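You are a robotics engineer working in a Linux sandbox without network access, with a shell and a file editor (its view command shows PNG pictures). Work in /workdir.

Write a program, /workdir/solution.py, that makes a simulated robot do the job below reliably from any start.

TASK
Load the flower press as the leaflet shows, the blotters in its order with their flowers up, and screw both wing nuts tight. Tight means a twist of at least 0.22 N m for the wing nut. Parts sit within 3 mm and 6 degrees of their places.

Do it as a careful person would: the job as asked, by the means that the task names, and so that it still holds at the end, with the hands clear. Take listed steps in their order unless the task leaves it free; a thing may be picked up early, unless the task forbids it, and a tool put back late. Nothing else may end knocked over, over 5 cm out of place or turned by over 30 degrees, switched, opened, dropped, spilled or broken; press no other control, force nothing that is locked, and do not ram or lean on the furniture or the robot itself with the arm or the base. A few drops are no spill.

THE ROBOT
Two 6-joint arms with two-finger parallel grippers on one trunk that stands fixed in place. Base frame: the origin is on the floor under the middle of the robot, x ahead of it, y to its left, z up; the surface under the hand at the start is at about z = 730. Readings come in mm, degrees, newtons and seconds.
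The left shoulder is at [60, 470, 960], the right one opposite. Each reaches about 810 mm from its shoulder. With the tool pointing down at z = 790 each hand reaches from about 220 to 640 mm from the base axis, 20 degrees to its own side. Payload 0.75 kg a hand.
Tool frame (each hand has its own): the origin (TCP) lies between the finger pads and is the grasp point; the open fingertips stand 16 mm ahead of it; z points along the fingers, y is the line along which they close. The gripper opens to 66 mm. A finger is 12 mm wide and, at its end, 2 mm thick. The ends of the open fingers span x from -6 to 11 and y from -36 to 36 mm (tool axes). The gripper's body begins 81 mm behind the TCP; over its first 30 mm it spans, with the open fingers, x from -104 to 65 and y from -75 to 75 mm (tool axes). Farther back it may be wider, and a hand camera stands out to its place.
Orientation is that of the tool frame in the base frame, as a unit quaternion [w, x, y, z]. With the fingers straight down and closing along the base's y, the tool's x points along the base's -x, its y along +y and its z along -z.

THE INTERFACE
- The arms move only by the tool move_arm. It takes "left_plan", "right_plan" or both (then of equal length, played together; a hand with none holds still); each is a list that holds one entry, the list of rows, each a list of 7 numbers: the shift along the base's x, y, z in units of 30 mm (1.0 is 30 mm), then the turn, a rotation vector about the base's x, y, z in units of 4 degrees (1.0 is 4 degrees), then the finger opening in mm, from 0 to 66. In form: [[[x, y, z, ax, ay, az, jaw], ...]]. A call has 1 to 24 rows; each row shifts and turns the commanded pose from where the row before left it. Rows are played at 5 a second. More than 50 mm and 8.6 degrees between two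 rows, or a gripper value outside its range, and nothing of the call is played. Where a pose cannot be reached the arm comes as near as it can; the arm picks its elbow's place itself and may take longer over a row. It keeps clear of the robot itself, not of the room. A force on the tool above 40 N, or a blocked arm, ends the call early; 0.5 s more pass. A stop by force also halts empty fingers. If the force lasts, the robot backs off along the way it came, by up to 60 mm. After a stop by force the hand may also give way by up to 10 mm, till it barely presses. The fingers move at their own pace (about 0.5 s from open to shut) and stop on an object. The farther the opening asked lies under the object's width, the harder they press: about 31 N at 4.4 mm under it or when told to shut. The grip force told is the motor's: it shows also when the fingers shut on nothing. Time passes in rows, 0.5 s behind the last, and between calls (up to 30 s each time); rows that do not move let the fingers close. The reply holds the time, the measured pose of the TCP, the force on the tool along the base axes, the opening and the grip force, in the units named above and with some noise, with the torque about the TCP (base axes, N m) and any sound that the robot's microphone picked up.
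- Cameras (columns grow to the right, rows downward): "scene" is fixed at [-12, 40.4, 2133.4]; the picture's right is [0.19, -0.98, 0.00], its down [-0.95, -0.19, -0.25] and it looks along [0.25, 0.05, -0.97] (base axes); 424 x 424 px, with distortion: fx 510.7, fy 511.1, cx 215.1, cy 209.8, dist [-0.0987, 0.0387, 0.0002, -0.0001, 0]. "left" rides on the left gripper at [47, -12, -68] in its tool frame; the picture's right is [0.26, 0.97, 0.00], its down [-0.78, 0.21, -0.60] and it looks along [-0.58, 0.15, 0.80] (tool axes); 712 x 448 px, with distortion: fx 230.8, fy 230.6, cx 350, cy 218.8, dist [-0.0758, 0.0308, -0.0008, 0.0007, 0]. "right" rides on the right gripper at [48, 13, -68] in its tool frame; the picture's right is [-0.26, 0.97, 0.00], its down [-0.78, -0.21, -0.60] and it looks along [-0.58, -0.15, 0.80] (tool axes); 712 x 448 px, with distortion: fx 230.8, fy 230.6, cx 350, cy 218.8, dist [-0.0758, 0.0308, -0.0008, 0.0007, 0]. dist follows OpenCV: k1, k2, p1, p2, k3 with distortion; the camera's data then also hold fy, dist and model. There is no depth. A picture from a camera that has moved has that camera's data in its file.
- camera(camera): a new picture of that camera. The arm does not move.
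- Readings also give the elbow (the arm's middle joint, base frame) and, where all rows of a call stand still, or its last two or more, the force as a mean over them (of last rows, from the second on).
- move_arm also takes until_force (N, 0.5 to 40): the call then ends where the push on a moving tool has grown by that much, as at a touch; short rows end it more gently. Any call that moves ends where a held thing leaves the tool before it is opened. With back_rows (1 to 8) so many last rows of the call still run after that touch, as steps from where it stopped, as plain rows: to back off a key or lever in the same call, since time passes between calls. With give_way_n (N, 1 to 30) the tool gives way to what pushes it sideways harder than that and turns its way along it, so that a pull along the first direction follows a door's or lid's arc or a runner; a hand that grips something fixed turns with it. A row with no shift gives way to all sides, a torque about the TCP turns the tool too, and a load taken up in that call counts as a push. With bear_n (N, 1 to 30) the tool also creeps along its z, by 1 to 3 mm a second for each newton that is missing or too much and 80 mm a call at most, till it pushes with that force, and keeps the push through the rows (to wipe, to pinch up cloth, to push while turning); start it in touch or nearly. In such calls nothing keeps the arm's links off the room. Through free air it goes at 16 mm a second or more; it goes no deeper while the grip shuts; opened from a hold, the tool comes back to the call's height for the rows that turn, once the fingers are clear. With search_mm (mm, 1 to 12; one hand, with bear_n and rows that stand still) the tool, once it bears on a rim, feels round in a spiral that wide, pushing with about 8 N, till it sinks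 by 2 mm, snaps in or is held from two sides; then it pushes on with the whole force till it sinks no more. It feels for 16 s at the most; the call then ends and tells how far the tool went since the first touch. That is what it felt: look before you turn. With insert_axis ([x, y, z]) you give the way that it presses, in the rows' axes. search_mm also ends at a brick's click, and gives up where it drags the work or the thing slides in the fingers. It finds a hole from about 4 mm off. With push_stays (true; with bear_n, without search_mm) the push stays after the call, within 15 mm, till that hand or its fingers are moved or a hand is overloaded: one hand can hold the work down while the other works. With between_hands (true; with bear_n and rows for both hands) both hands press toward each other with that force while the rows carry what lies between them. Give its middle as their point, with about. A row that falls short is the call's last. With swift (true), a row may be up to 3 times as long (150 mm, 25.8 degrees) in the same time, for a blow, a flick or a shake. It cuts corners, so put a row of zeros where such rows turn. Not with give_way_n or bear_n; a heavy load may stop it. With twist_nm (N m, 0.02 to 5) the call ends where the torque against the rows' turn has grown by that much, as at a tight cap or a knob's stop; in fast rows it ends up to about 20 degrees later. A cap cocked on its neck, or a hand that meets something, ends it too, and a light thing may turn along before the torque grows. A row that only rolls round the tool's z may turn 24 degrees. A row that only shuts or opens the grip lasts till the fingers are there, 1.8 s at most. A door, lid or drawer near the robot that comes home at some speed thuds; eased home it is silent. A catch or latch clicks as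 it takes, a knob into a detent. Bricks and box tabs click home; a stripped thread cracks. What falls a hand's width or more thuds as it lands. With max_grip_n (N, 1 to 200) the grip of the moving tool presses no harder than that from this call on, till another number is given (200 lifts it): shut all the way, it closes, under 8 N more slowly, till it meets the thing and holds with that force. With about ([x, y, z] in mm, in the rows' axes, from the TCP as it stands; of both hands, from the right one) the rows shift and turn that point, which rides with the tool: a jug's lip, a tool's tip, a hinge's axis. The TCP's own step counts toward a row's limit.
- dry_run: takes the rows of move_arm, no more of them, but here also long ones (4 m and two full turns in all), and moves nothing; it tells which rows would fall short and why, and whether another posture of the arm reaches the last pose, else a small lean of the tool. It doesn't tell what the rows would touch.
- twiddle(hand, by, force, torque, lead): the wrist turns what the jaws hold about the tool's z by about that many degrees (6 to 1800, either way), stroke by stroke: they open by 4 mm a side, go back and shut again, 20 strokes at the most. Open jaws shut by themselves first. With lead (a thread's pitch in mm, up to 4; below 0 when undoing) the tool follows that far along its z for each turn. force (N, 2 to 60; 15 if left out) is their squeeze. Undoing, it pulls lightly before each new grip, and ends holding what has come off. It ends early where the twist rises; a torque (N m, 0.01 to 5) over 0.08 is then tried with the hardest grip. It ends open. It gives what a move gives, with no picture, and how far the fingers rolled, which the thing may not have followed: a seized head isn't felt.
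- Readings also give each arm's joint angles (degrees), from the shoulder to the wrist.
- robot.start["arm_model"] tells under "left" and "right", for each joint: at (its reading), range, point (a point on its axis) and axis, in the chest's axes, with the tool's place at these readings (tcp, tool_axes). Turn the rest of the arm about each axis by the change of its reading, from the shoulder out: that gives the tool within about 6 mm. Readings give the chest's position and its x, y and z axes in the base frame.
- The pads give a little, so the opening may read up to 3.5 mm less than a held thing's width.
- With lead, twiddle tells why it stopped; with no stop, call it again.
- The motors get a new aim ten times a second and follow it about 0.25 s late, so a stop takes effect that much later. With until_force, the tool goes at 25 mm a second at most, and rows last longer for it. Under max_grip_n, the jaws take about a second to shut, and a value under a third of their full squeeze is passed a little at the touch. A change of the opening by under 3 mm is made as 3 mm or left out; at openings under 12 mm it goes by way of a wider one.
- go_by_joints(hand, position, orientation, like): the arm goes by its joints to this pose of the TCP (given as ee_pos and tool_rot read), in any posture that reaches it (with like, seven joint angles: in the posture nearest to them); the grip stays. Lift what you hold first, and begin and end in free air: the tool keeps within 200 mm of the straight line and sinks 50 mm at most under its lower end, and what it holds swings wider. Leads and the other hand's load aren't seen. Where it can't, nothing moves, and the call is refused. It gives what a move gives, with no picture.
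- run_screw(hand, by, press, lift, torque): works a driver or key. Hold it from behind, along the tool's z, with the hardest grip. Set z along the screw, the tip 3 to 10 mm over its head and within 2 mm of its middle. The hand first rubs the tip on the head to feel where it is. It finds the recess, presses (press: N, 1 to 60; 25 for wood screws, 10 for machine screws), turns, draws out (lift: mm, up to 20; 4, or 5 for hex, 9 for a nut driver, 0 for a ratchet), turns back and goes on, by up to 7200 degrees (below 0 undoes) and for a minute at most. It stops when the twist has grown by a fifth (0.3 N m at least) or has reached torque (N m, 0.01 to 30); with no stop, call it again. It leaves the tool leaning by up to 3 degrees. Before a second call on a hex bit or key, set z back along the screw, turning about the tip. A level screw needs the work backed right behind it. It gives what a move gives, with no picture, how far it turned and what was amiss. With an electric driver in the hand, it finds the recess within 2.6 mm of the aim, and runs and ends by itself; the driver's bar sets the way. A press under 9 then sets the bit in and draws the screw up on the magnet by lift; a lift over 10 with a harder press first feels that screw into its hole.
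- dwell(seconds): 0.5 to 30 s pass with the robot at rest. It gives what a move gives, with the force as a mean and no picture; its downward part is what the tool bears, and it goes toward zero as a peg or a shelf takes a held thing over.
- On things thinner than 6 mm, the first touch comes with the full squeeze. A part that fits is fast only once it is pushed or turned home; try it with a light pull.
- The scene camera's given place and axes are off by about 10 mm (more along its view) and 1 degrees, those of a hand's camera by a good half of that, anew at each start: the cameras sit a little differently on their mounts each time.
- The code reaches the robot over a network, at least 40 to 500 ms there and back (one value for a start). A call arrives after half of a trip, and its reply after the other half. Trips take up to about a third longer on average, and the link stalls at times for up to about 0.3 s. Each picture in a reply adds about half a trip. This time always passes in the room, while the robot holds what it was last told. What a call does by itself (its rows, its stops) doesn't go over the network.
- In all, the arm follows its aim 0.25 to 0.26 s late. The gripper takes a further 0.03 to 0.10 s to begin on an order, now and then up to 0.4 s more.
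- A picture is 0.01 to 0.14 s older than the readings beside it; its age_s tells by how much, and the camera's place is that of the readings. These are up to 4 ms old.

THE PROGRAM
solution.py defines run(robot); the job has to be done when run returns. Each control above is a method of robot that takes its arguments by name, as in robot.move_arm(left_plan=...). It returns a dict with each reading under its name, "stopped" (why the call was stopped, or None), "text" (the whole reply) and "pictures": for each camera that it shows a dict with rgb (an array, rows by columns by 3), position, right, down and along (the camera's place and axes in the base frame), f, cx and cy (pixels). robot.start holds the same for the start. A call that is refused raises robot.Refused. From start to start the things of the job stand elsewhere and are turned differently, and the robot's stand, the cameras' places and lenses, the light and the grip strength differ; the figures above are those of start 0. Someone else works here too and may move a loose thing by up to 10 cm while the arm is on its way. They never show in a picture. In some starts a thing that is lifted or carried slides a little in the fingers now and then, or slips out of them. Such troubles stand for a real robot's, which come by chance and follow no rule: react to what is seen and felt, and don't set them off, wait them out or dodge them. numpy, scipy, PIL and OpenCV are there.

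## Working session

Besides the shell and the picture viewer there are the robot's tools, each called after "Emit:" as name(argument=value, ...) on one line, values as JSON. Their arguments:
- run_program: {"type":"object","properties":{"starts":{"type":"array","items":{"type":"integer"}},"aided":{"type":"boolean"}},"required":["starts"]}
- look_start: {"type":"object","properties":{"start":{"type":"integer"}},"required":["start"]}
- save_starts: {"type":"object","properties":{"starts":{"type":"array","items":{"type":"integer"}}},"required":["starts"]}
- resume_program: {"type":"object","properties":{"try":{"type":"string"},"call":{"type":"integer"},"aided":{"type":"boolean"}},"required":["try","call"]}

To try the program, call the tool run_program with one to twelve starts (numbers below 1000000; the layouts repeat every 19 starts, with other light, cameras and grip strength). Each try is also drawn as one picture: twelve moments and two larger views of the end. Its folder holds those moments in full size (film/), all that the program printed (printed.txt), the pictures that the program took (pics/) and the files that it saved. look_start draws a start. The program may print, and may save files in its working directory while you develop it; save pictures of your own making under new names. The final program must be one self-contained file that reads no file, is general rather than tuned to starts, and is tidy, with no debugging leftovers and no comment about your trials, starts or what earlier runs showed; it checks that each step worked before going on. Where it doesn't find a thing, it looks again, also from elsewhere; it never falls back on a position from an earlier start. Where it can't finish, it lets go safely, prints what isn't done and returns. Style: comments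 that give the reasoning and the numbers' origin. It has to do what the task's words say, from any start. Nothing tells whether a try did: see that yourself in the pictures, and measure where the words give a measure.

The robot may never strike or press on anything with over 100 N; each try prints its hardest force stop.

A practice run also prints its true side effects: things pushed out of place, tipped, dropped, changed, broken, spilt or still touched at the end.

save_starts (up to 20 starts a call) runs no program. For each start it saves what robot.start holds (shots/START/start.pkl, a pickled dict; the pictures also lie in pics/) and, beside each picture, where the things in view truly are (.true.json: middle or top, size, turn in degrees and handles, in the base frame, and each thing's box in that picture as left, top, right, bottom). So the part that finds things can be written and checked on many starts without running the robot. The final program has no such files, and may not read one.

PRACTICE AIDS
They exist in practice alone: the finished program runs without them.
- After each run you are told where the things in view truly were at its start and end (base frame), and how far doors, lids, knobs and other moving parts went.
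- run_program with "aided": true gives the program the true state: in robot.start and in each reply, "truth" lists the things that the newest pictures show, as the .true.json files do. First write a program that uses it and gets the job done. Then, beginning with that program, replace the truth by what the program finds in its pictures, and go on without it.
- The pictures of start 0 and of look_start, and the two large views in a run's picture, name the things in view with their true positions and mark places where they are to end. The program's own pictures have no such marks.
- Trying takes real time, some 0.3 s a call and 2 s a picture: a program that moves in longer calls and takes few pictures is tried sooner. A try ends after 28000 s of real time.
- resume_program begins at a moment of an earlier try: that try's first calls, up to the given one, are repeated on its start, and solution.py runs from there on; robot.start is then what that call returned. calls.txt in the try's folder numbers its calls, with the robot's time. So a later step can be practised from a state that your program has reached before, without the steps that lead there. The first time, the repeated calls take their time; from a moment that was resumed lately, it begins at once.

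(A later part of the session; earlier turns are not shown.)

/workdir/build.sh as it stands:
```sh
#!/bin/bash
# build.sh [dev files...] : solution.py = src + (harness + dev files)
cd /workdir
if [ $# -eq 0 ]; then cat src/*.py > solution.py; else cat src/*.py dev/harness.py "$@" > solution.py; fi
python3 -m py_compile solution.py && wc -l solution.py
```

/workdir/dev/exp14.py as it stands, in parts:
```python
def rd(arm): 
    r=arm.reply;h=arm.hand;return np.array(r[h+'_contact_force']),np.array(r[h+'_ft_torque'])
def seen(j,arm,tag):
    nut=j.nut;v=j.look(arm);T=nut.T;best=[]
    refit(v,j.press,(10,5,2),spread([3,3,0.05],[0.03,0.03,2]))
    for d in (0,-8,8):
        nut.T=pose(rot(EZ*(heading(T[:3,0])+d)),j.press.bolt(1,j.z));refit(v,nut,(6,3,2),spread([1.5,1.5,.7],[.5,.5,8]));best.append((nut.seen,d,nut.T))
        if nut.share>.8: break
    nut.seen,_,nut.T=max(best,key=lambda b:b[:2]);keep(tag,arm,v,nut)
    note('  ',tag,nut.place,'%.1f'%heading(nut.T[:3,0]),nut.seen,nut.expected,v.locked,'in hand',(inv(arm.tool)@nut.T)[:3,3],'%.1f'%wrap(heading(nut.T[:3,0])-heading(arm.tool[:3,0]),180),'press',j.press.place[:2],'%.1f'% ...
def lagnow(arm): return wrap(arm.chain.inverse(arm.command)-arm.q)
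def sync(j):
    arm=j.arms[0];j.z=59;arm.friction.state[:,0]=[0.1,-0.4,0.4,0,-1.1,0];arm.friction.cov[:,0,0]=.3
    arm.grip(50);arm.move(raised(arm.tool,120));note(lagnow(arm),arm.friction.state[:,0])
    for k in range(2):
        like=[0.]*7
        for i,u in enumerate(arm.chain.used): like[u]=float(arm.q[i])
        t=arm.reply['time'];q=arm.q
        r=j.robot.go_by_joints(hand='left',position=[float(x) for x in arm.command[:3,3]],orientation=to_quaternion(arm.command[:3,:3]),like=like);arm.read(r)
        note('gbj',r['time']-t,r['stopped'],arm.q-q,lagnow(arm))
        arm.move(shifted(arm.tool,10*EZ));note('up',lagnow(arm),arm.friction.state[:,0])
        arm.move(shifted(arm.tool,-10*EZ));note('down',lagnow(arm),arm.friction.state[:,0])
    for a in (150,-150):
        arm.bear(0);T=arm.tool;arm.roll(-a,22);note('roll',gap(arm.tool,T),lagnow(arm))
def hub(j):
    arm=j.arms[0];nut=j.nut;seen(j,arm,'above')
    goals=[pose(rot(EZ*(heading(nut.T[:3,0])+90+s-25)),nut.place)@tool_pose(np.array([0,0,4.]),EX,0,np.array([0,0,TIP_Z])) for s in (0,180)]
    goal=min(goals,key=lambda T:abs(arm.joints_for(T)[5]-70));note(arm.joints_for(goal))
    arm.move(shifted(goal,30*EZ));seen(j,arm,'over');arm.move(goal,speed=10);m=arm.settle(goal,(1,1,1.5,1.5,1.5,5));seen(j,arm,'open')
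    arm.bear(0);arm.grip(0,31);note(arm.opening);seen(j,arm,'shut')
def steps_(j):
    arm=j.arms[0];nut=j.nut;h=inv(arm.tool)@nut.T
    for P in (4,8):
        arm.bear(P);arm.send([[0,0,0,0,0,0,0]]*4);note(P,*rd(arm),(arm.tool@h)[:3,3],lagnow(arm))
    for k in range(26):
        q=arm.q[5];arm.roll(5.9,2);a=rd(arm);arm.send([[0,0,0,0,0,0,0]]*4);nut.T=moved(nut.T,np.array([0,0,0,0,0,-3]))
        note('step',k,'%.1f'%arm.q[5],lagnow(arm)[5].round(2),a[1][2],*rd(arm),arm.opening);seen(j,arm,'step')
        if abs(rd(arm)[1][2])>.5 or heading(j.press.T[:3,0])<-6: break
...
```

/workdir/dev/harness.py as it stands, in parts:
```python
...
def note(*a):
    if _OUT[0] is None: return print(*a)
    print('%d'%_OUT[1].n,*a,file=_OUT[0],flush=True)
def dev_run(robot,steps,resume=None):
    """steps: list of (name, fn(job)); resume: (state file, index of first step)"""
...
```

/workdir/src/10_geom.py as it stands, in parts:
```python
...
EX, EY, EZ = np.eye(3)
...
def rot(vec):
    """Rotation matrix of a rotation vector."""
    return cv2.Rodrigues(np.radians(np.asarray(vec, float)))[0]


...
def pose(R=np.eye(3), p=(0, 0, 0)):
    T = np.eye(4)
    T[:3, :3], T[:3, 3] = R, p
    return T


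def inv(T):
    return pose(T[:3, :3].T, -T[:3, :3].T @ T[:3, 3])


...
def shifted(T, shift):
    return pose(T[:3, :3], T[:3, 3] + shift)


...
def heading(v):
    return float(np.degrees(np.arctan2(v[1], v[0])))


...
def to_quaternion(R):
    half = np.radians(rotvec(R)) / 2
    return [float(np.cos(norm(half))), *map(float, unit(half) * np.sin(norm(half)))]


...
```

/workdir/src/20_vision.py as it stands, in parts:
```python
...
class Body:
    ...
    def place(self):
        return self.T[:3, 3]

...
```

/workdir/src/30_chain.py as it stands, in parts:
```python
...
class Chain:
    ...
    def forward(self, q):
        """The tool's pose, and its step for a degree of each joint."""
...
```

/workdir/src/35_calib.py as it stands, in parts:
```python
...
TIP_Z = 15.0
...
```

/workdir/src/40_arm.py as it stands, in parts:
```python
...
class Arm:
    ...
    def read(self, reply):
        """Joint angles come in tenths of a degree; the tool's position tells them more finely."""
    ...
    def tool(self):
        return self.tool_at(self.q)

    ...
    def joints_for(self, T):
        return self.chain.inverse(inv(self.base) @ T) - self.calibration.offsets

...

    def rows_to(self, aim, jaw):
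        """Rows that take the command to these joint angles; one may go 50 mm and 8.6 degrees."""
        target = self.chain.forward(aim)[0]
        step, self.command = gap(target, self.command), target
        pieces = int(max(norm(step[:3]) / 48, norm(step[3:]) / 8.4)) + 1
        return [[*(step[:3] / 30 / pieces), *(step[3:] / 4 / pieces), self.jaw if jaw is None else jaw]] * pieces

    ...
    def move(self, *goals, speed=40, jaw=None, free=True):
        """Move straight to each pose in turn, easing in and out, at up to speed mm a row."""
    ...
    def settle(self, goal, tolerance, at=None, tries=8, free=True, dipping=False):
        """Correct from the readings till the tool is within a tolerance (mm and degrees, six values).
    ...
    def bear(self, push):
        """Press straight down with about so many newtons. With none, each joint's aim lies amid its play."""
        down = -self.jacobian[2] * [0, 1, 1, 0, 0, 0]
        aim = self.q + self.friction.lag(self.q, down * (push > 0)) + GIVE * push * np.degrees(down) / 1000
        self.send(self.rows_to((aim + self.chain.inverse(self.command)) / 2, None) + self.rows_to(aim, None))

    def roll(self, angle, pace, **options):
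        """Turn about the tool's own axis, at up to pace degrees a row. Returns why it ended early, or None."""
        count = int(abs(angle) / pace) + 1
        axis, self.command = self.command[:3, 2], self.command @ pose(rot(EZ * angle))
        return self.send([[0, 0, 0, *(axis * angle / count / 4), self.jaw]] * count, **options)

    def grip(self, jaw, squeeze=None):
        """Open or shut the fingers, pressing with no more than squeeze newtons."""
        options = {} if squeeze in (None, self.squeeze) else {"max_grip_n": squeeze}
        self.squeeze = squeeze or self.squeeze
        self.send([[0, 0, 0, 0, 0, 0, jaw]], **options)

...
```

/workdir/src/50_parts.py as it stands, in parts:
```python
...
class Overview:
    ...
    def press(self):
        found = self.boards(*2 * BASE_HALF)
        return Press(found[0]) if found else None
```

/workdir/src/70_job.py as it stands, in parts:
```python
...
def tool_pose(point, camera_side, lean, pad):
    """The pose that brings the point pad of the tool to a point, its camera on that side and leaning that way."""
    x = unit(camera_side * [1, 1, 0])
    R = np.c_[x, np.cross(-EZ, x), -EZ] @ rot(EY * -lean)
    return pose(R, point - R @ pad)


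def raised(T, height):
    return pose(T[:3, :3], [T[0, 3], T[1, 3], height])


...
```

```bash
cd /workdir; cat runs/024_start1/out.txt | cut -c1-220
```

```text
590 ===== sync t=0
592 [ 0.14 -1.07 -0.49  0.13  0.42 -1.71] [ 0.04 -0.25 -0.19  0.2   0.28 -1.79]
593 gbj 1.1000000000000227 None [ 0.01 -0.01 -0.05  0.11  0.34 -1.4 ] [ 0.13 -1.06 -0.45  0.03  0.08 -0.31]
594 up [ 0.06 -1.92 -0.92  0.08  0.36 -0.22] [ 0.04 -1.05 -0.44  0.09  0.26 -0.15]
595 down [ 0.01 -0.07 -0.41  0.11  0.15 -0.22] [ 0.04 -0.96 -0.53  0.09  0.26 -0.15]
596 gbj 1.1000000000000227 None [-0.01  0.11  0.   -0.   -0.    0.  ] [ 0.02 -0.18 -0.42  0.11  0.15 -0.22]
597 up [ 0.04 -2.01 -0.61  0.05  0.01 -0.08] [ 0.04 -1.07 -0.47  0.09  0.11 -0.15]
598 down [ 0.02 -0.31 -0.09  0.11 -0.03 -0.12] [ 0.04 -1.1  -0.42  0.09  0.1  -0.06]
600 roll [  0.25  -0.35   0.16   5.46  -1.42 149.57] [ 0.07 -1.14 -0.36 -0.13  0.03  0.31]
602 roll [  -0.35    0.54    0.21   -5.77    1.18 -149.55] [ 0.02 -1.06 -0.43 -0.1  -0.07 -0.33]
602 saved after sync
602 ===== hub t=896
603    above [-13.71  91.01  59.63] -85.1 62 67 True in hand [-3.02  7.01 48.3 ] 1.5 press [-5.68 15.4 ] 6.1 75
603 [50.61 33.5  89.25 -5.52 57.93 30.44]
605    over [-13.95  90.82  59.14] -85.7 45 56 True in hand [-0.96  1.12 51.01] -65.4 press [-5.4  15.57] 6.3 63
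607    open [-13.97  90.92  59.22] -85.7 42 54 True in hand [ 0.62 -0.24 19.07] -65.4 press [-5.71 15.47] 6.2 67
609 12.4
610    shut [-14.1   91.1   59.58] -83.7 21 30 True in hand [ 0.73 -0.33 18.43] -63.5 press [-5.73 15.79] 6.1 68
610 saved after hub
610 ===== steps t=907
612 4 [-0.8  1.2  9.1] [-0.18 -0.09  0.03] [-14.2   91.2   59.64] [-0.03  0.18  0.19 -0.07 -0.13 -0.06]
614 8 [ 2.1 -1.5 15.3] [-0.07  0.11  0.09] [-14.18  91.29  59.61] [-0.03  0.65  0.43 -0.05 -0.07 -0.22]
616 step 0 26.0 -1.32 0.28 [-1.5  2.  14.9] [-0.26  0.02  0.17] 12.4
617    step [-13.81  91.32  59.43] -90.1 22 29 True in hand [ 0.71 -0.1  18.42] -65.3 press [-5.5  15.85] 6.2 66
619 step 1 20.4 -1.62 0.33 [-1.3  0.4 14.8] [-0.17  0.15  0.23] 12.7
620    step [-13.86  91.32  59.49] -93.7 24 29 True in hand [ 0.79 -0.24 18.26] -63.3 press [-5.42 15.91] 6.1 68
622 step 2 14.8 -1.91 0.39 [ 0.8 -2.2 14.6] [-0.04  0.23  0.31] 12.7
623    step [-13.69  91.42  59.36] -99.5 23 27 True in hand [ 0.8  -0.11 18.3 ] -63.5 press [-5.42 15.97] 6.0 72
625 step 3 9.1 -2.11 0.45 [-0.7 -0.1 15. ] [-0.12  0.11  0.33] 12.7
626    step [-13.63  91.49  59.26] -104.6 23 28 True in hand [ 0.86 -0.06 18.37] -63.0 press [-5.51 15.92] 6.0 72
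628 step 4 3.6 -2.51 0.4 [ 1.  -2.2 15.5] [0.03 0.17 0.36] 12.7
629    step [-13.51  91.32  59.13] -108.6 24 29 True in hand [ 0.79 -0.11 18.42] -61.3 press [-5.84 15.73] 5.8 72
631 step 5 -2.2 -2.6 0.48 [ 1.5 -1.7 14. ] [0.02 0.06 0.36] 13.2
632    step [-13.76  91.52  59.36] -112.5 24 30 True in hand [ 1.17 -0.07 18.14] -59.5 press [-6.85 15.79] 5.2 68
634 step 6 -8.0 -2.7 0.49 [ 0.1 -1.  13.2] [ 0.   -0.04  0.42] 13.5
635    step [-13.8   91.53  58.88] -116.6 23 29 True in hand [ 1.24  0.07 18.41] -57.7 press [-8.88 15.89] 3.9 61
637 step 7 -13.9 -2.69 0.45 [ 1.8 -4.2 16. ] [0.18 0.06 0.42] 13.5
638    step [-14.34  92.31  59.1 ] -120.9 24 31 True in hand [ 2.01  0.15 18.  ] -56.3 press [-11.86  16.32] 2.0 53
640 step 8 -19.5 -2.99 0.62 [ 1.1 -1.7 14.1] [0.   0.03 0.5 ] 13.5
641    step [-14.41  92.28  59.11] -126.0 25 31 True in hand [ 2.01  0.08 17.97] -55.7 press [-12.42  16.42] 1.6 50
643 step 9 -25.0 -3.39 0.67 [-0.2 -1.  14. ] [-0.11 -0.04  0.52] 13.5
644    step [-14.42  92.56  59.33] -131.7 26 31 True in hand [ 2.23  0.11 17.71] -55.7 press [-13.08  16.54] 1.2 48
644 saved after steps
```

```bash
cd /workdir
python3 - <<'E'
s=open('/workdir/src/40_arm.py').read()
s=s.replace('''    def rows_to(self, aim, jaw):''','''    def restate(self):
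        """Tell the robot the commanded pose outright: rows are relative, and a stop shifts their origin."""
        like = np.zeros(7)
        like[self.chain.used] = self.q
        self.read(self.robot.go_by_joints(hand=self.hand, position=self.command[:3, 3].tolist(),
                                          orientation=to_quaternion(self.command[:3, :3]), like=like.tolist()))

    def rows_to(self, aim, jaw):''')
open('/workdir/src/40_arm.py','w').write(s)
E
python3 - <<'E'
s=open('/workdir/dev/exp14.py').read()
a=s.index('def sync(j)')
s=s[:a]+'''
def sync(j):
    arm=j.arms[0];j.z=64.3;nut=j.nut;nut.T=arm.tool@nut.in_hand
    arm.bear(0);arm.grip(50);arm.held=None;arm.move(raised(arm.tool,120))
    arm.friction.state[:,0]=[0.04,-1.05,-0.45,0.09,0.1,-0.1];arm.command=arm.chain.forward(arm.q+arm.friction.state[:,0])[0];arm.restate()
    arm.move(shifted(arm.tool,10*EZ));arm.move(shifted(arm.tool,-10*EZ));note(arm.friction.state[:,0])
def hubpose(j,arm,q5):
    nut=j.nut
    goals=[pose(rot(EZ*(heading(nut.T[:3,0])+90+s-22)),nut.place)@tool_pose(np.array([0,0,4.]),EX,0,np.array([0,0,TIP_Z])) for s in (0,180)]
    return min(goals,key=lambda T:abs(arm.joints_for(T)[5]-q5))
def strokes(j):
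    arm=j.arms[0];nut=j.nut;seen(j,arm,'above');goal=hubpose(j,arm,100);note(arm.joints_for(goal))
    arm.move(shifted(goal,30*EZ));seen(j,arm,'over');arm.move(hubpose(j,arm,100),speed=10)
    for k in range(16):
        seen(j,arm,'open');j.z=nut.place[2]
        m=arm.settle(hubpose(j,arm,arm.q[5]),(1.2,1.5,2,1.5,1.5,6));note('settled %.1f'%m)
        arm.grip(0,31);h=inv(arm.tool)@nut.T;q=arm.q[5];arm.bear(2);note('bear',*rd(arm),arm.opening)
        why=arm.roll(180,8,twist_nm=0.1);nut.T=arm.tool@h;j.z-=.5
        note('stroke',k,why,'%.1f'%(q-arm.q[5]),*rd(arm),arm.opening,nut.place,lagnow(arm))
        if why or abs(heading(j.press.T[:3,0]))>14: break
        arm.bear(0);arm.grip(50);arm.roll(-180,22)
    seen(j,arm,'snug')
def run(robot):
    steps=[None]*16+[('sync',sync),('strokes',strokes)]
    dev_run(robot,steps,'/workdir/runs/019_start1/s15_turn.pkl')
'''
open('/workdir/dev/exp15.py','w').write(s)
E
./build.sh dev/common.py dev/exp15.py
```

```text
1452 solution.py
```

Emit:
resume_program(try="019_start1", call=442)

```text
start 1: the program ran to its end; ended at 843 s after 100 calls; force stops 0; side effects: press nut0 is still touched; picture: runs/025_start1/film.png
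truly, at the start (base frame, mm): corrugated card middle [256.0, 310.0, 751.0], turned -90.0 degrees; white blotter middle [339.0, -250.0, 751.0], turned -90.0 degrees; corrugated card middle [422.0, 310.0, 751.0], turned -90.0 degrees; pink blotter middle [504.0, -250.0, 751.0], turned -90.0 degrees; corrugated card middle [256.0, -250.0, 751.0], turned -90.0 degrees; blue blotter middle [339.0, 310.0, 751.0], turned -90.0 degrees; corrugated card middle [505.0, 310.0, 751.0], turned -90.0 degrees; press top board middle [422.0, -250.0, 755.0], turned -90.0 degrees; washer middle [275.0, 145.0, 748.0], turned -90.0 degrees; washer middle [275.0, -85.0, 748.0], turned -90.0 degrees; wing nut middle [229.0, 60.0, 746.0], turned 161.0 degrees; wing nut middle [472.0, 39.0, 746.0], turned 166.0 degrees; press base middle [400.0, 30.0, 774.0], turned -90.0 degrees; green craft board middle [380.0, 30.0, 739.0], turned -90.0 degrees; flower press leaflet middle [701.0, -51.0, 863.0], turned -94.0 degrees
truly, at the end (base frame, mm): corrugated card middle [399.0, 33.0, 759.0], turned -87.0 degrees; white blotter middle [397.0, 31.0, 763.0], turned -87.0 degrees; corrugated card middle [397.0, 33.0, 766.0], turned -87.0 degrees; pink blotter middle [397.0, 31.0, 770.0], turned -87.0 degrees; corrugated card middle [398.0, 31.0, 781.0], turned -87.0 degrees; blue blotter middle [398.0, 33.0, 778.0], turned -87.0 degrees; corrugated card middle [398.0, 33.0, 774.0], turned -87.0 degrees; press top board middle [399.0, 32.0, 789.0], turned -87.0 degrees; washer middle [395.0, 108.0, 797.0], turned -89.0 degrees; washer middle [402.0, -43.0, 797.0], turned -87.0 degrees; wing nut middle [395.0, 108.0, 808.0], turned -166.0 degrees; wing nut middle [470.0, 39.0, 746.0],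 turned 165.0 degrees; press base middle [398.0, 32.0, 774.0], turned -87.0 degrees; green craft board middle [380.0, 30.0, 739.0], turned -90.0 degrees; flower press leaflet middle [701.0, -51.0, 863.0], turned -94.0 degrees; teal painting shirt middle [472.0, -729.0, 762.0], its own corners (two of the hem, then the upper outer ends) [[551.0, -725.0, 731.0], [479.0, -733.0, 731.0], [423.0, -631.0, 731.0], [527.0, -806.0, 731.0]], the middle of its top edge [388.0, -707.0, 735.0], 20% lying open
done
```

```bash
cd /workdir; cat runs/025_start1/out.txt | cut -c1-200
```

```text
442 ===== sync t=0
448 [ 0.04 -1.07 -0.53  0.09  0.13 -0.1 ]
448 saved after sync
448 ===== strokes t=649
449    above [15.44 76.44 64.81] -29.3 46 62 True in hand [ 2.26 -2.65 54.74] 0.5 press [18.6   1.02] 2.2 49
449 [49.22 38.2  79.38 -5.54 63.05 87.94]
452    over [14.98 76.44 64.67] -29.7 48 55 True in hand [-1.15 -1.55 46.07] -68.1 press [18.05  1.27] 2.3 27
454    open [14.95 76.6  64.46] -29.2 44 54 True in hand [ 0.79 -1.31 17.81] -67.6 press [17.94  1.23] 2.2 25
455 settled 0.7
457 bear [ 0.8 -0.1  9.4] [0.09 0.14 0.02] 12.4
458 stroke 0 None 179.4 [ 0.3 -1.1  5.9] [-0.04  0.07  0.05] 12.4 [16.53 76.25 63.95] [ 0.16 -0.19 -0.13  0.07 -0.01 -0.62]
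462    open [14.39 76.05 64.44] 150.9 50 54 True in hand [ 1.3   0.78 21.08] -67.8 press [17.76  1.01] 2.4 26
465 settled 0.4
467 bear [-0.1  0.5  7.5] [-0.09  0.05  0.03] 12.4
468 stroke 1 None 179.3 [1.5 0.4 8.4] [-0.04  0.06  0.1 ] 12.4 [15.36 77.37 63.71] [ 0.37 -0.04 -0.2   0.17  0.18 -0.52]
472    open [14.05 76.15 64.19] -28.9 49 55 True in hand [ 2.58 -0.76 19.52] -68.0 press [17.53  1.2 ] 2.4 25
473 settled 0.4
475 bear [-0.7  0.7  8.4] [-0.08  0.    0.06] 12.4
476 stroke 2 None 179.6 [ 1.4 -0.3  6.7] [0.04 0.11 0.09] 12.4 [16.79 77.21 63.81] [ 0.39 -0.04 -0.1  -0.08  0.1  -0.31]
480    open [14.22 76.13 63.73] 151.6 46 54 True in hand [ 2.17  0.14 19.49] -68.0 press [17.61  1.22] 2.4 25
481 settled 0.5
483 bear [-1.1  1.3  4.8] [-0.12 -0.04  0.01] 12.4
484 stroke 3 None 179.5 [ 2.  -0.8  3.9] [0.12 0.07 0.08] 12.4 [14.87 78.17 63.38] [ 0.35 -0.07 -0.17  0.03  0.26 -0.34]
488    open [13.7  76.64 62.98] -27.7 48 54 True in hand [ 2.36  0.33 16.24] -67.7 press [17.37  1.7 ] 2.7 25
490 settled 0.7
492 bear [0.1 1.  8. ] [-0.05  0.03  0.02] 12.4
493 stroke 4 None 179.5 [ 1.4 -0.9  8.8] [0.14 0.2  0.12] 12.4 [15.93 77.77 62.5 ] [ 0.21 -0.05 -0.11 -0.06  0.23 -0.41]
497    open [13.95 76.58 62.54] 152.6 47 55 True in hand [ 1.68 -1.53 20.06] -67.6 press [17.55  1.58] 2.6 25
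498 settled 0.7
500 bear [ 0.  -0.7  8.2] [-0.01  0.08  0.  ] 12.4
501 stroke 5 None 179.7 [ 1.8 -0.4  5.3] [0.08 0.15 0.11] 12.4 [15.4  77.85 62.06] [ 0.08  0.04 -0.27  0.03  0.37 -0.11]
505    open [13.94 76.64 62.04] -27.1 47 55 True in hand [ 1.17 -1.09 18.96] -67.1 press [17.51  1.68] 2.6 25
506 settled 0.7
508 bear [0.5 0.5 7.4] [-0.01  0.08  0.02] 12.4
509 stroke 6 None 179.5 [ 1.4 -1.2  8.3] [0.05 0.17 0.11] 12.4 [14.41 79.01 61.35] [ 0.26  0.04 -0.3   0.15  0.34 -0.3 ]
513    open [13.27 77.04 61.56] 152.3 45 55 True in hand [ 1.96 -0.87 18.37] -67.7 press [17.25  2.09] 2.8 25
514 settled 0.8
516 bear [-0.3  0.9  6.5] [0.01 0.06 0.05] 12.4
517 stroke 7 None 179.7 [ 3.9 -1.9  6.3] [-0.04  0.17  0.1 ] 12.4 [15.11 78.83 60.79] [ 0.44  0.05 -0.34  0.12  0.48 -0.19]
521    open [13.05 77.43 61.09] -29.5 46 56 True in hand [ 3.73 -1.12 18.86] -69.7 press [17.1   2.43] 2.9 24
522 settled 0.9
524 bear [0.4 0.5 7.1] [0.03 0.11 0.01] 12.4
525 stroke 8 None 179.6 [ 1.1 -1.5  7.6] [-0.09  0.07  0.09] 12.4 [13.82 79.81 60.48] [ 0.01 -0.03 -0.18 -0.04  0.25 -0.21]
529    open [12.77 77.97 60.35] 151.9 45 55 True in hand [ 0.73 -1.21 18.09] -67.6 press [17.27  3.06] 3.3 25
530 settled 0.9
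532 bear [ 0.5 -0.3  6.1] [0.01 0.09 0.06] 12.4
533 stroke 9 None 179.9 [ 0.7 -0.3  3.4] [-0.03 -0.07  0.04] 12.4 [14.33 79.13 59.53] [ 0.38 -0.03 -0.19  0.08  0.22  0.02]
537    open [12.89 77.95 60.01] -28.8 45 55 True in hand [ 3.24 -1.55 18.08] -68.6 press [17.31  2.99] 3.2 24
538 settled 0.5
540 bear [ 3.7 -3.6  2.4] [0.21 0.1  0.03] 12.4
  [541 move_arm] stopped in row 8 (left hand): the torque grew by the amount asked; the commanded pose is now the measured one
541 stroke 10 stopped in row 8 (left hand): the torque grew by the amount asked; the commanded pose is now the measured one 46.4 [-0.6  1.5 -0.2] [-0.05  0.03 -0.12] 12.4 [13.21 79.38 59.99] [-0.  0. 
542    snug [14.   78.05 59.53] -77.0 29 36 True in hand [-1.24 -0.07 19.99] -70.0 press [17.8   2.32] 2.8 65
542 saved after strokes
```

```bash
cd /workdir/runs; for d in 006* 009* 010* 011* 016* 017* 018* 019* 02*; do echo $d $(stat -c %y $d/solution.py | cut -c12-19) $(ls -tr $d/pics | head -1) $(stat -c %y $d/pics/$(ls -tr $d/pics | head -1) | cut -c12-19) $(stat -c %y $d/film.png | cut -c12-19) $(tail -1 $d/calls.txt); done; ls -la --time-style=full-iso 025_start1 | cut -c30-; ls -l --time-style=full-iso 025_start1/pics | cut -c30- | grep png; nproc
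```

```text
006_start0 02:01:19 171_right.png 00:00:00 00:00:00 146 214.6 s move_arm
006_start11 02:01:20 172_right.png 00:00:00 00:00:00 146 225.7 s move_arm
006_start17 02:01:19 169_right.png 00:00:00 00:00:00 141 229.1 s move_arm
006_start6 02:01:19 171_right.png 00:00:00 00:00:00 146 203.7 s move_arm
009_start0 02:11:09 000_scene.png 00:00:00 00:00:00 100 142.7 s move_arm
010_start1 02:19:16 094_right.png 00:00:00 00:00:00 76 114.0 s camera
010_start17 02:19:15 063_left.png 00:00:00 00:00:00 50 82.4 s camera
011_start1 02:26:31 344_right.png 00:00:00 00:00:00 300 435.4 s camera
011_start17 02:26:29 270_right.png 00:00:00 00:00:00 233 358.4 s camera
016_start1 02:48:04 429_right.png 00:00:00 00:00:00 379 542.8 s camera
017_start1 02:52:37 459_left.png 00:00:00 00:00:00 408 592.8 s move_arm
018_start1 02:58:20 501_left.png 00:00:00 00:00:00 445 645.2 s camera
019_start1 03:04:37 504_left.png 00:00:00 00:00:00 446 723.4 s camera
020_start1 03:09:53 513_left.png 00:00:00 00:00:00 452 909.1 s camera
021_start1 03:21:15 601_left.png 00:00:00 00:00:00 544 831.3 s move_arm
022_start1 03:32:22 568_left.png 00:00:00 00:00:00 508 743.3 s camera
023_start1 03:39:10 681_left.png 00:00:00 00:00:00 617 915.0 s camera
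024_start1 03:59:34 710_left.png 00:00:00 00:00:00 644 952.6 s camera
025_start1 04:17:07 605_left.png 00:00:00 00:00:00 542 842.8 s camera

  4096 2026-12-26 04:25:32.816298480 +0000 .
  4096 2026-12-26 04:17:07.956298480 +0000 ..
 10930 1970-01-01 00:00:00.000000000 +0000 calls.txt
  4096 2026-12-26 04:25:32.760298480 +0000 film
971843 1970-01-01 00:00:00.000000000 +0000 film.png
163312 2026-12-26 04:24:36.070433630 +0000 log.pkl
  3990 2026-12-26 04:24:36.064298480 +0000 out.txt
  4096 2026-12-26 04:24:35.540173640 +0000 pics
     5 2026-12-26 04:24:36.070433630 +0000 printed.txt
 94595 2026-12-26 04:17:21.262427568 +0000 s16_sync.pkl
102837 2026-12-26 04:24:36.064298480 +0000 s17_strokes.pkl
 68614 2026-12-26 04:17:07.966915340 +0000 solution.py
242138 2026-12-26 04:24:36.008298480 +0000 views.pkl
85 1970-01-01 00:00:00.000000000 +0000 500_left.png
49 1970-01-01 00:00:00.000000000 +0000 507_left.png
29 1970-01-01 00:00:00.000000000 +0000 510_left.png
12 1970-01-01 00:00:00.000000000 +0000 512_left.png
01 1970-01-01 00:00:00.000000000 +0000 521_left.png
94 1970-01-01 00:00:00.000000000 +0000 531_left.png
94 1970-01-01 00:00:00.000000000 +0000 540_left.png
20 1970-01-01 00:00:00.000000000 +0000 548_left.png
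09 1970-01-01 00:00:00.000000000 +0000 558_left.png
58 1970-01-01 00:00:00.000000000 +0000 566_left.png
82 1970-01-01 00:00:00.000000000 +0000 574_left.png
79 1970-01-01 00:00:00.000000000 +0000 583_left.png
16 1970-01-01 00:00:00.000000000 +0000 591_left.png
45 1970-01-01 00:00:00.000000000 +0000 599_left.png
51 1970-01-01 00:00:00.000000000 +0000 605_left.png
2
```

```bash
cd /workdir/runs; for d in 011_start1 011_start17 016_start1 017_start1 019_start1; do ls -l --time-style=full-iso $d/*.pkl | awk '{print substr($7,1,8),$9}' | tr '\n' ' '; echo; done; grep -h ===== 011_start1/out.txt; cat ../dev/exp5.py; cat 011_start1/out.txt | cut -c1-150 | head -75
```

```text
02:32:53 011_start1/log.pkl 02:27:02 011_start1/s00_begin.pkl 02:27:38 011_start1/s01_card.pkl 02:28:40 011_start1/s02_white.pkl 02:29:19 011_start1/s03_card.pkl 02:30:11 011_start1/s04_pink.pkl 02:30:49 011_start1/s05_card.pkl 02:31:20 011_start1/s06_blue.pkl 02:32:16 011_start1/s07_card.pkl 02:32:53 011_start1/s08_board.pkl 
02:31:56 011_start17/log.pkl 02:27:04 011_start17/s00_begin.pkl 02:27:34 011_start17/s01_card.pkl 02:28:16 011_start17/s02_white.pkl 02:28:47 011_start17/s03_card.pkl 02:29:39 011_start17/s04_pink.pkl 02:30:12 011_start17/s05_card.pkl 02:30:51 011_start17/s06_blue.pkl 02:31:24 011_start17/s07_card.pkl 02:31:56 011_start17/s08_board.pkl 
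02:50:11 016_start1/log.pkl 02:49:07 016_start1/s09_w1.pkl 02:50:11 016_start1/s10_w2.pkl 02:50:11 016_start1/views.pkl 
02:55:26 017_start1/log.pkl 02:55:04 017_start1/s11_pick.pkl 02:55:26 017_start1/s12_stand.pkl 02:55:25 017_start1/views.pkl 
03:08:49 019_start1/log.pkl 03:05:05 019_start1/s13_regrasp.pkl 03:05:34 019_start1/s14_land.pkl 03:06:16 019_start1/s15_turn.pkl 03:08:49 019_start1/s16_twid.pkl 03:08:49 019_start1/views.pkl 
0 ===== begin t=0
18 ===== card t=34
56 ===== white t=87
102 ===== card t=151
131 ===== pink t=194
175 ===== card t=255
203 ===== blue t=298
227 ===== card t=333
272 ===== board t=395
def run(robot):
    steps=[('begin',Job.begin)]+[(k,lambda j,k=k:j.load(k)) for k in 'card white card pink card blue card board'.split()]
    dev_run(robot,steps)
0 ===== begin t=0
18 saved after begin
18 ===== card t=34
18 grip card left [ 0.  51.9  7.5] 0
21 sheet [-124.77  279.79   13.82] [ 0.02 -1.87 -0.06] 109 112 True 168
24 sheet [-124.6   279.57   13.45] [-0.14 -1.47 -0.03] 104 112 True 101
33 at grip [ 1.23 -0.93  0.69 -0.06  0.27  0.32]
34 opening 51.3 13.0
36 held [ 0.41  0.03 -0.37  0.27 -0.92  0.32] 1.00 101 True 97
38 held [-0.25 -0.21 -0.09 -0.13 -0.18  0.03] 0.95 101 True 118
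38 press [20.95  0.22  0.07] 0.06 39 58 True 118
40 held [-0.05 -0.02  0.31  0.12 -0.17 -0.07] 0.99 101 True 149
49 hover 0.5 [ 0.8  -1.03  5.37  0.68 -1.04  3.64]
50 by readings [-1.14  0.99 -6.65 -1.05  0.99 -6.22]
51 held [-0.07 -0.07 -0.   -0.02 -0.23  0.02] 0.95 101 True 149
51 down [-1.25  0.86 -6.88 -1.03  0.86 -6.18]
53 held [ 0.    0.92  0.93  0.3   0.19 -0.05] 0.68 101 True 120
53 bottom [ -0.98  -0.55 -48.92  -0.87  -0.55 -48.97] [-0.88  0.38  0.71  0.28  0.25 -0.09]
56 press [18.55  0.69  0.11] 0.80 120 138 True 215
56 on top: card
56 saved after card
56 ===== white t=87
56 grip white right [  0.  -51.9   8.1] 0
59 sheet [ -41.55 -279.78   13.15] [-0.07  0.29 -0.01] 112 112 True 346
62 sheet [ -41.59 -279.77   13.16] [-0.02  0.22 -0.02] 112 112 True 282
64 at grip [ 0.75 -0.73 -0.06  0.3   0.16 -0.14]
65 opening 51.3 13.1
67 held [ 0.45 -0.26 -0.44  0.04  0.46 -0.33] 1.00 88 True 227
69 held [ 0.09  0.01 -0.03 -0.    0.46  0.02] 0.99 101 True 181
69 press [19.51  0.41  0.12] 0.51 42 57 True 181
71 held [ 0.03 -0.39  0.16  2.26  0.19  0.2 ] 0.99 92 True 188
83 hover 0.8 [1.39 1.2  4.46 1.11 1.2  5.26]
84 by readings [ 1.16  0.68 -0.18  0.94  0.68  0.1 ]
85 held [-0.08 -0.05  0.14  0.   -0.09  0.03] 0.98 92 True 165
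85 down [ 1.44  0.27 -0.42  1.41  0.27  0.04]
87 held [-0.02  0.04  0.03 -0.1  -0.06  0.  ] 0.99 92 True 159
89 hover 1.0 [0.45 1.32 3.97 0.28 1.31 4.97]
90 by readings [-0.13  1.79  3.61 -0.34  1.78  4.87]
91 held [ 0.34  0.08 -1.01  0.38 -0.14  0.19] 0.97 92 True 173
91 down [-0.45  0.98  4.66 -0.18  0.98  4.94]
93 held [ 0.25 -0.   -0.64  0.3  -0.1   0.16] 0.98 93 True 146
95 hover 1.0 [0.8  1.31 5.08 0.44 1.3  6.39]
96 by readings [-1.53 -0.25 -5.45 -1.92 -0.25 -6.05]
97 held [ 0.27 -0.35 -0.69  0.4   0.3   0.06] 0.98 91 True 174
97 down [-1.8  -0.73 -4.85 -2.07 -0.74 -6.59]
99 held [ 0.02 -0.63  0.16 -0.    0.07 -0.02] 1.00 44 True 153
99 bottom [ -0.39   0.23 -43.    -0.56   0.23 -42.6 ] [-0.39 -0.43  2.84  0.15  0.08  0.05]
102 press [18.59  0.39  0.12] 0.77 118 123 True 270
102 on top: white
102 saved after white
102 ===== card t=151
102 grip card left [ 0.  51.9  7.5] 0
105 sheet [ 41.61 279.87  14.77] [ 0.17  1.15 -0.03] 112 112 True 240
107 sheet [ 41.64 279.68  14.22] [ 0.03  0.71 -0.04] 106 112 True 178
109 at grip [ 0.21 -0.52  0.19 -0.13 -0.19 -0.4 ]
110 opening 51.3 13.4
112 held [-0.13 -0.48  0.2   0.45  0.34  0.28] 0.94 81 True 141
114 held [ 0.12  0.08 -0.15 -0.18  0.7   0.02] 0.98 82 True 120
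114 press [19.57  0.49  0.13] 0.90 39 47 True 120
116 held [ 0.01 -0.04  0.19  0.05  0.47  0.07] 0.99 93 True 160
124 hover 1.0 [ 0.49 -1.27  4.3   0.32 -1.28  3.34]
125 by readings [-1.19  0.72 -7.75 -1.36  0.71 -6.78]
126 held [ 0.06  0.08 -0.09 -0.07  0.07 -0.03] 0.95 92 True 160
126 down [-1.53  0.42 -8.25 -1.81  0.42 -6.85]
128 held [ 0.1   0.08  0.34  0.46 -0.02 -0.08] 0.81 67 True 139
128 bottom [ -0.31   0.1  -41.31  -1.05   0.1  -41.62] [-0.82  0.19  4.37  0.34  0.05  0.2 ]
131 press [19.48  0.29  0.16] 1.54 120 122 True 232
131 on top: card
131 saved after card
131 ===== pink t=194
131 grip pink right [  0.  -51.9   8.1] 0
134 sheet [ 124.72 -279.61   13.05] [-0.11  1.64 -0.04] 112 112 True 182
138 sheet [ 124.72 -279.69   12.99] [-0.05  1.25 -0.  ] 112 112 True 130
141 at grip [ 0.66 -0.33  0.67 -0.03 -0.09 -0.07]
142 opening 51.3 13.1
```

```bash
cd /workdir && ls -la . src dev && cat build.sh && wc src/*.py
```

```text
.:
total 116
drwxr-xr-x 10 agent agent  4096 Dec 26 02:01 .
drwxr-xr-x 22 root  root   4096 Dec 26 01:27 ..
drwxr-xr-x  2 agent agent  4096 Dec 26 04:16 __pycache__
-rwxr-xr-x  1 agent agent   255 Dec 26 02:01 build.sh
drwxr-xr-x  2 agent agent  4096 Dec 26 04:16 dev
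drwxr-xr-x  2 agent agent  4096 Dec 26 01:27 pics
drwxr-xr-x 32 agent agent  4096 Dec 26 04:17 runs
drwxr-xr-x 21 agent agent  4096 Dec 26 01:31 shots
-rw-r--r--  1 agent agent 68614 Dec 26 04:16 solution.py
drwxr-xr-x  2 agent agent  4096 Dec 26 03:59 src
drwxr-xr-x  3 agent agent  4096 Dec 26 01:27 start0
drwxr-xr-x  2 agent agent  4096 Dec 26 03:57 tmp

dev:
total 92
drwxr-xr-x  2 agent agent 4096 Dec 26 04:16 .
drwxr-xr-x 10 agent agent 4096 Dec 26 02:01 ..
-rw-r--r--  1 agent agent 2515 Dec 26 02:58 common.py
-rw-r--r--  1 agent agent 2153 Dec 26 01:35 exp1.py
-rw-r--r--  1 agent agent 3400 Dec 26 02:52 exp10.py
-rw-r--r--  1 agent agent 2343 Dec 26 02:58 exp11.py
-rw-r--r--  1 agent agent 2452 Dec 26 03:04 exp12.py
-rw-r--r--  1 agent agent 2308 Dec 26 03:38 exp13.py
-rw-r--r--  1 agent agent 2859 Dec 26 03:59 exp14.py
-rw-r--r--  1 agent agent 2369 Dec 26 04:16 exp15.py
-rw-r--r--  1 agent agent 1595 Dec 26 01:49 exp2.py
-rw-r--r--  1 agent agent 1720 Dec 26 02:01 exp3.py
-rw-r--r--  1 agent agent  953 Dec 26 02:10 exp4.py
-rw-r--r--  1 agent agent  163 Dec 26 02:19 exp5.py
-rw-r--r--  1 agent agent  839 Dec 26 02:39 exp6.py
-rw-r--r--  1 agent agent 1093 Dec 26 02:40 exp7.py
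-rw-r--r--  1 agent agent  837 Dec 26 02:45 exp8.py
-rw-r--r--  1 agent agent 2709 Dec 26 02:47 exp9.py
-rw-r--r--  1 agent agent 2713 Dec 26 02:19 harness.py
-rw-r--r--  1 agent agent 1655 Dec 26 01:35 kin.py
-rw-r--r--  1 agent agent 3924 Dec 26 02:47 lib.py
-rw-r--r--  1 agent agent 1074 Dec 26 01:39 plot.py
-rw-r--r--  1 agent agent 4050 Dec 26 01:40 trk0.py

src:
total 88
drwxr-xr-x  2 agent agent  4096 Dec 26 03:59 .
drwxr-xr-x 10 agent agent  4096 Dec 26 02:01 ..
-rw-r--r--  1 agent agent  2675 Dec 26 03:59 10_geom.py
-rw-r--r--  1 agent agent 13829 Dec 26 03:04 20_vision.py
-rw-r--r--  1 agent agent  4163 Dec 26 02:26 25_mat.py
-rw-r--r--  1 agent agent  3232 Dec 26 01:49 30_chain.py
-rw-r--r--  1 agent agent  4787 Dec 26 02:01 35_calib.py
-rw-r--r--  1 agent agent 14221 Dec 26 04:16 40_arm.py
-rw-r--r--  1 agent agent  1760 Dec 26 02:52 45_room.py
-rw-r--r--  1 agent agent  6985 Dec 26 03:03 50_parts.py
-rw-r--r--  1 agent agent  9365 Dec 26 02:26 70_job.py
#!/bin/bash
# build.sh [dev files...] : solution.py = src + (harness + dev files)
cd /workdir
if [ $# -eq 0 ]; then cat src/*.py > solution.py; else cat src/*.py dev/harness.py "$@" > solution.py; fi
python3 -m py_compile solution.py && wc -l solution.py
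  103   352  2675 src/10_geom.py
  281  1835 13829 src/20_vision.py
   89   554  4163 src/25_mat.py
   59   398  3232 src/30_chain.py
   97   613  4787 src/35_calib.py
  284  1781 14221 src/40_arm.py
   33   258  1760 src/45_room.py
  164   885  6985 src/50_parts.py
  203  1082  9365 src/70_job.py
 1313  7758 61017 total
```

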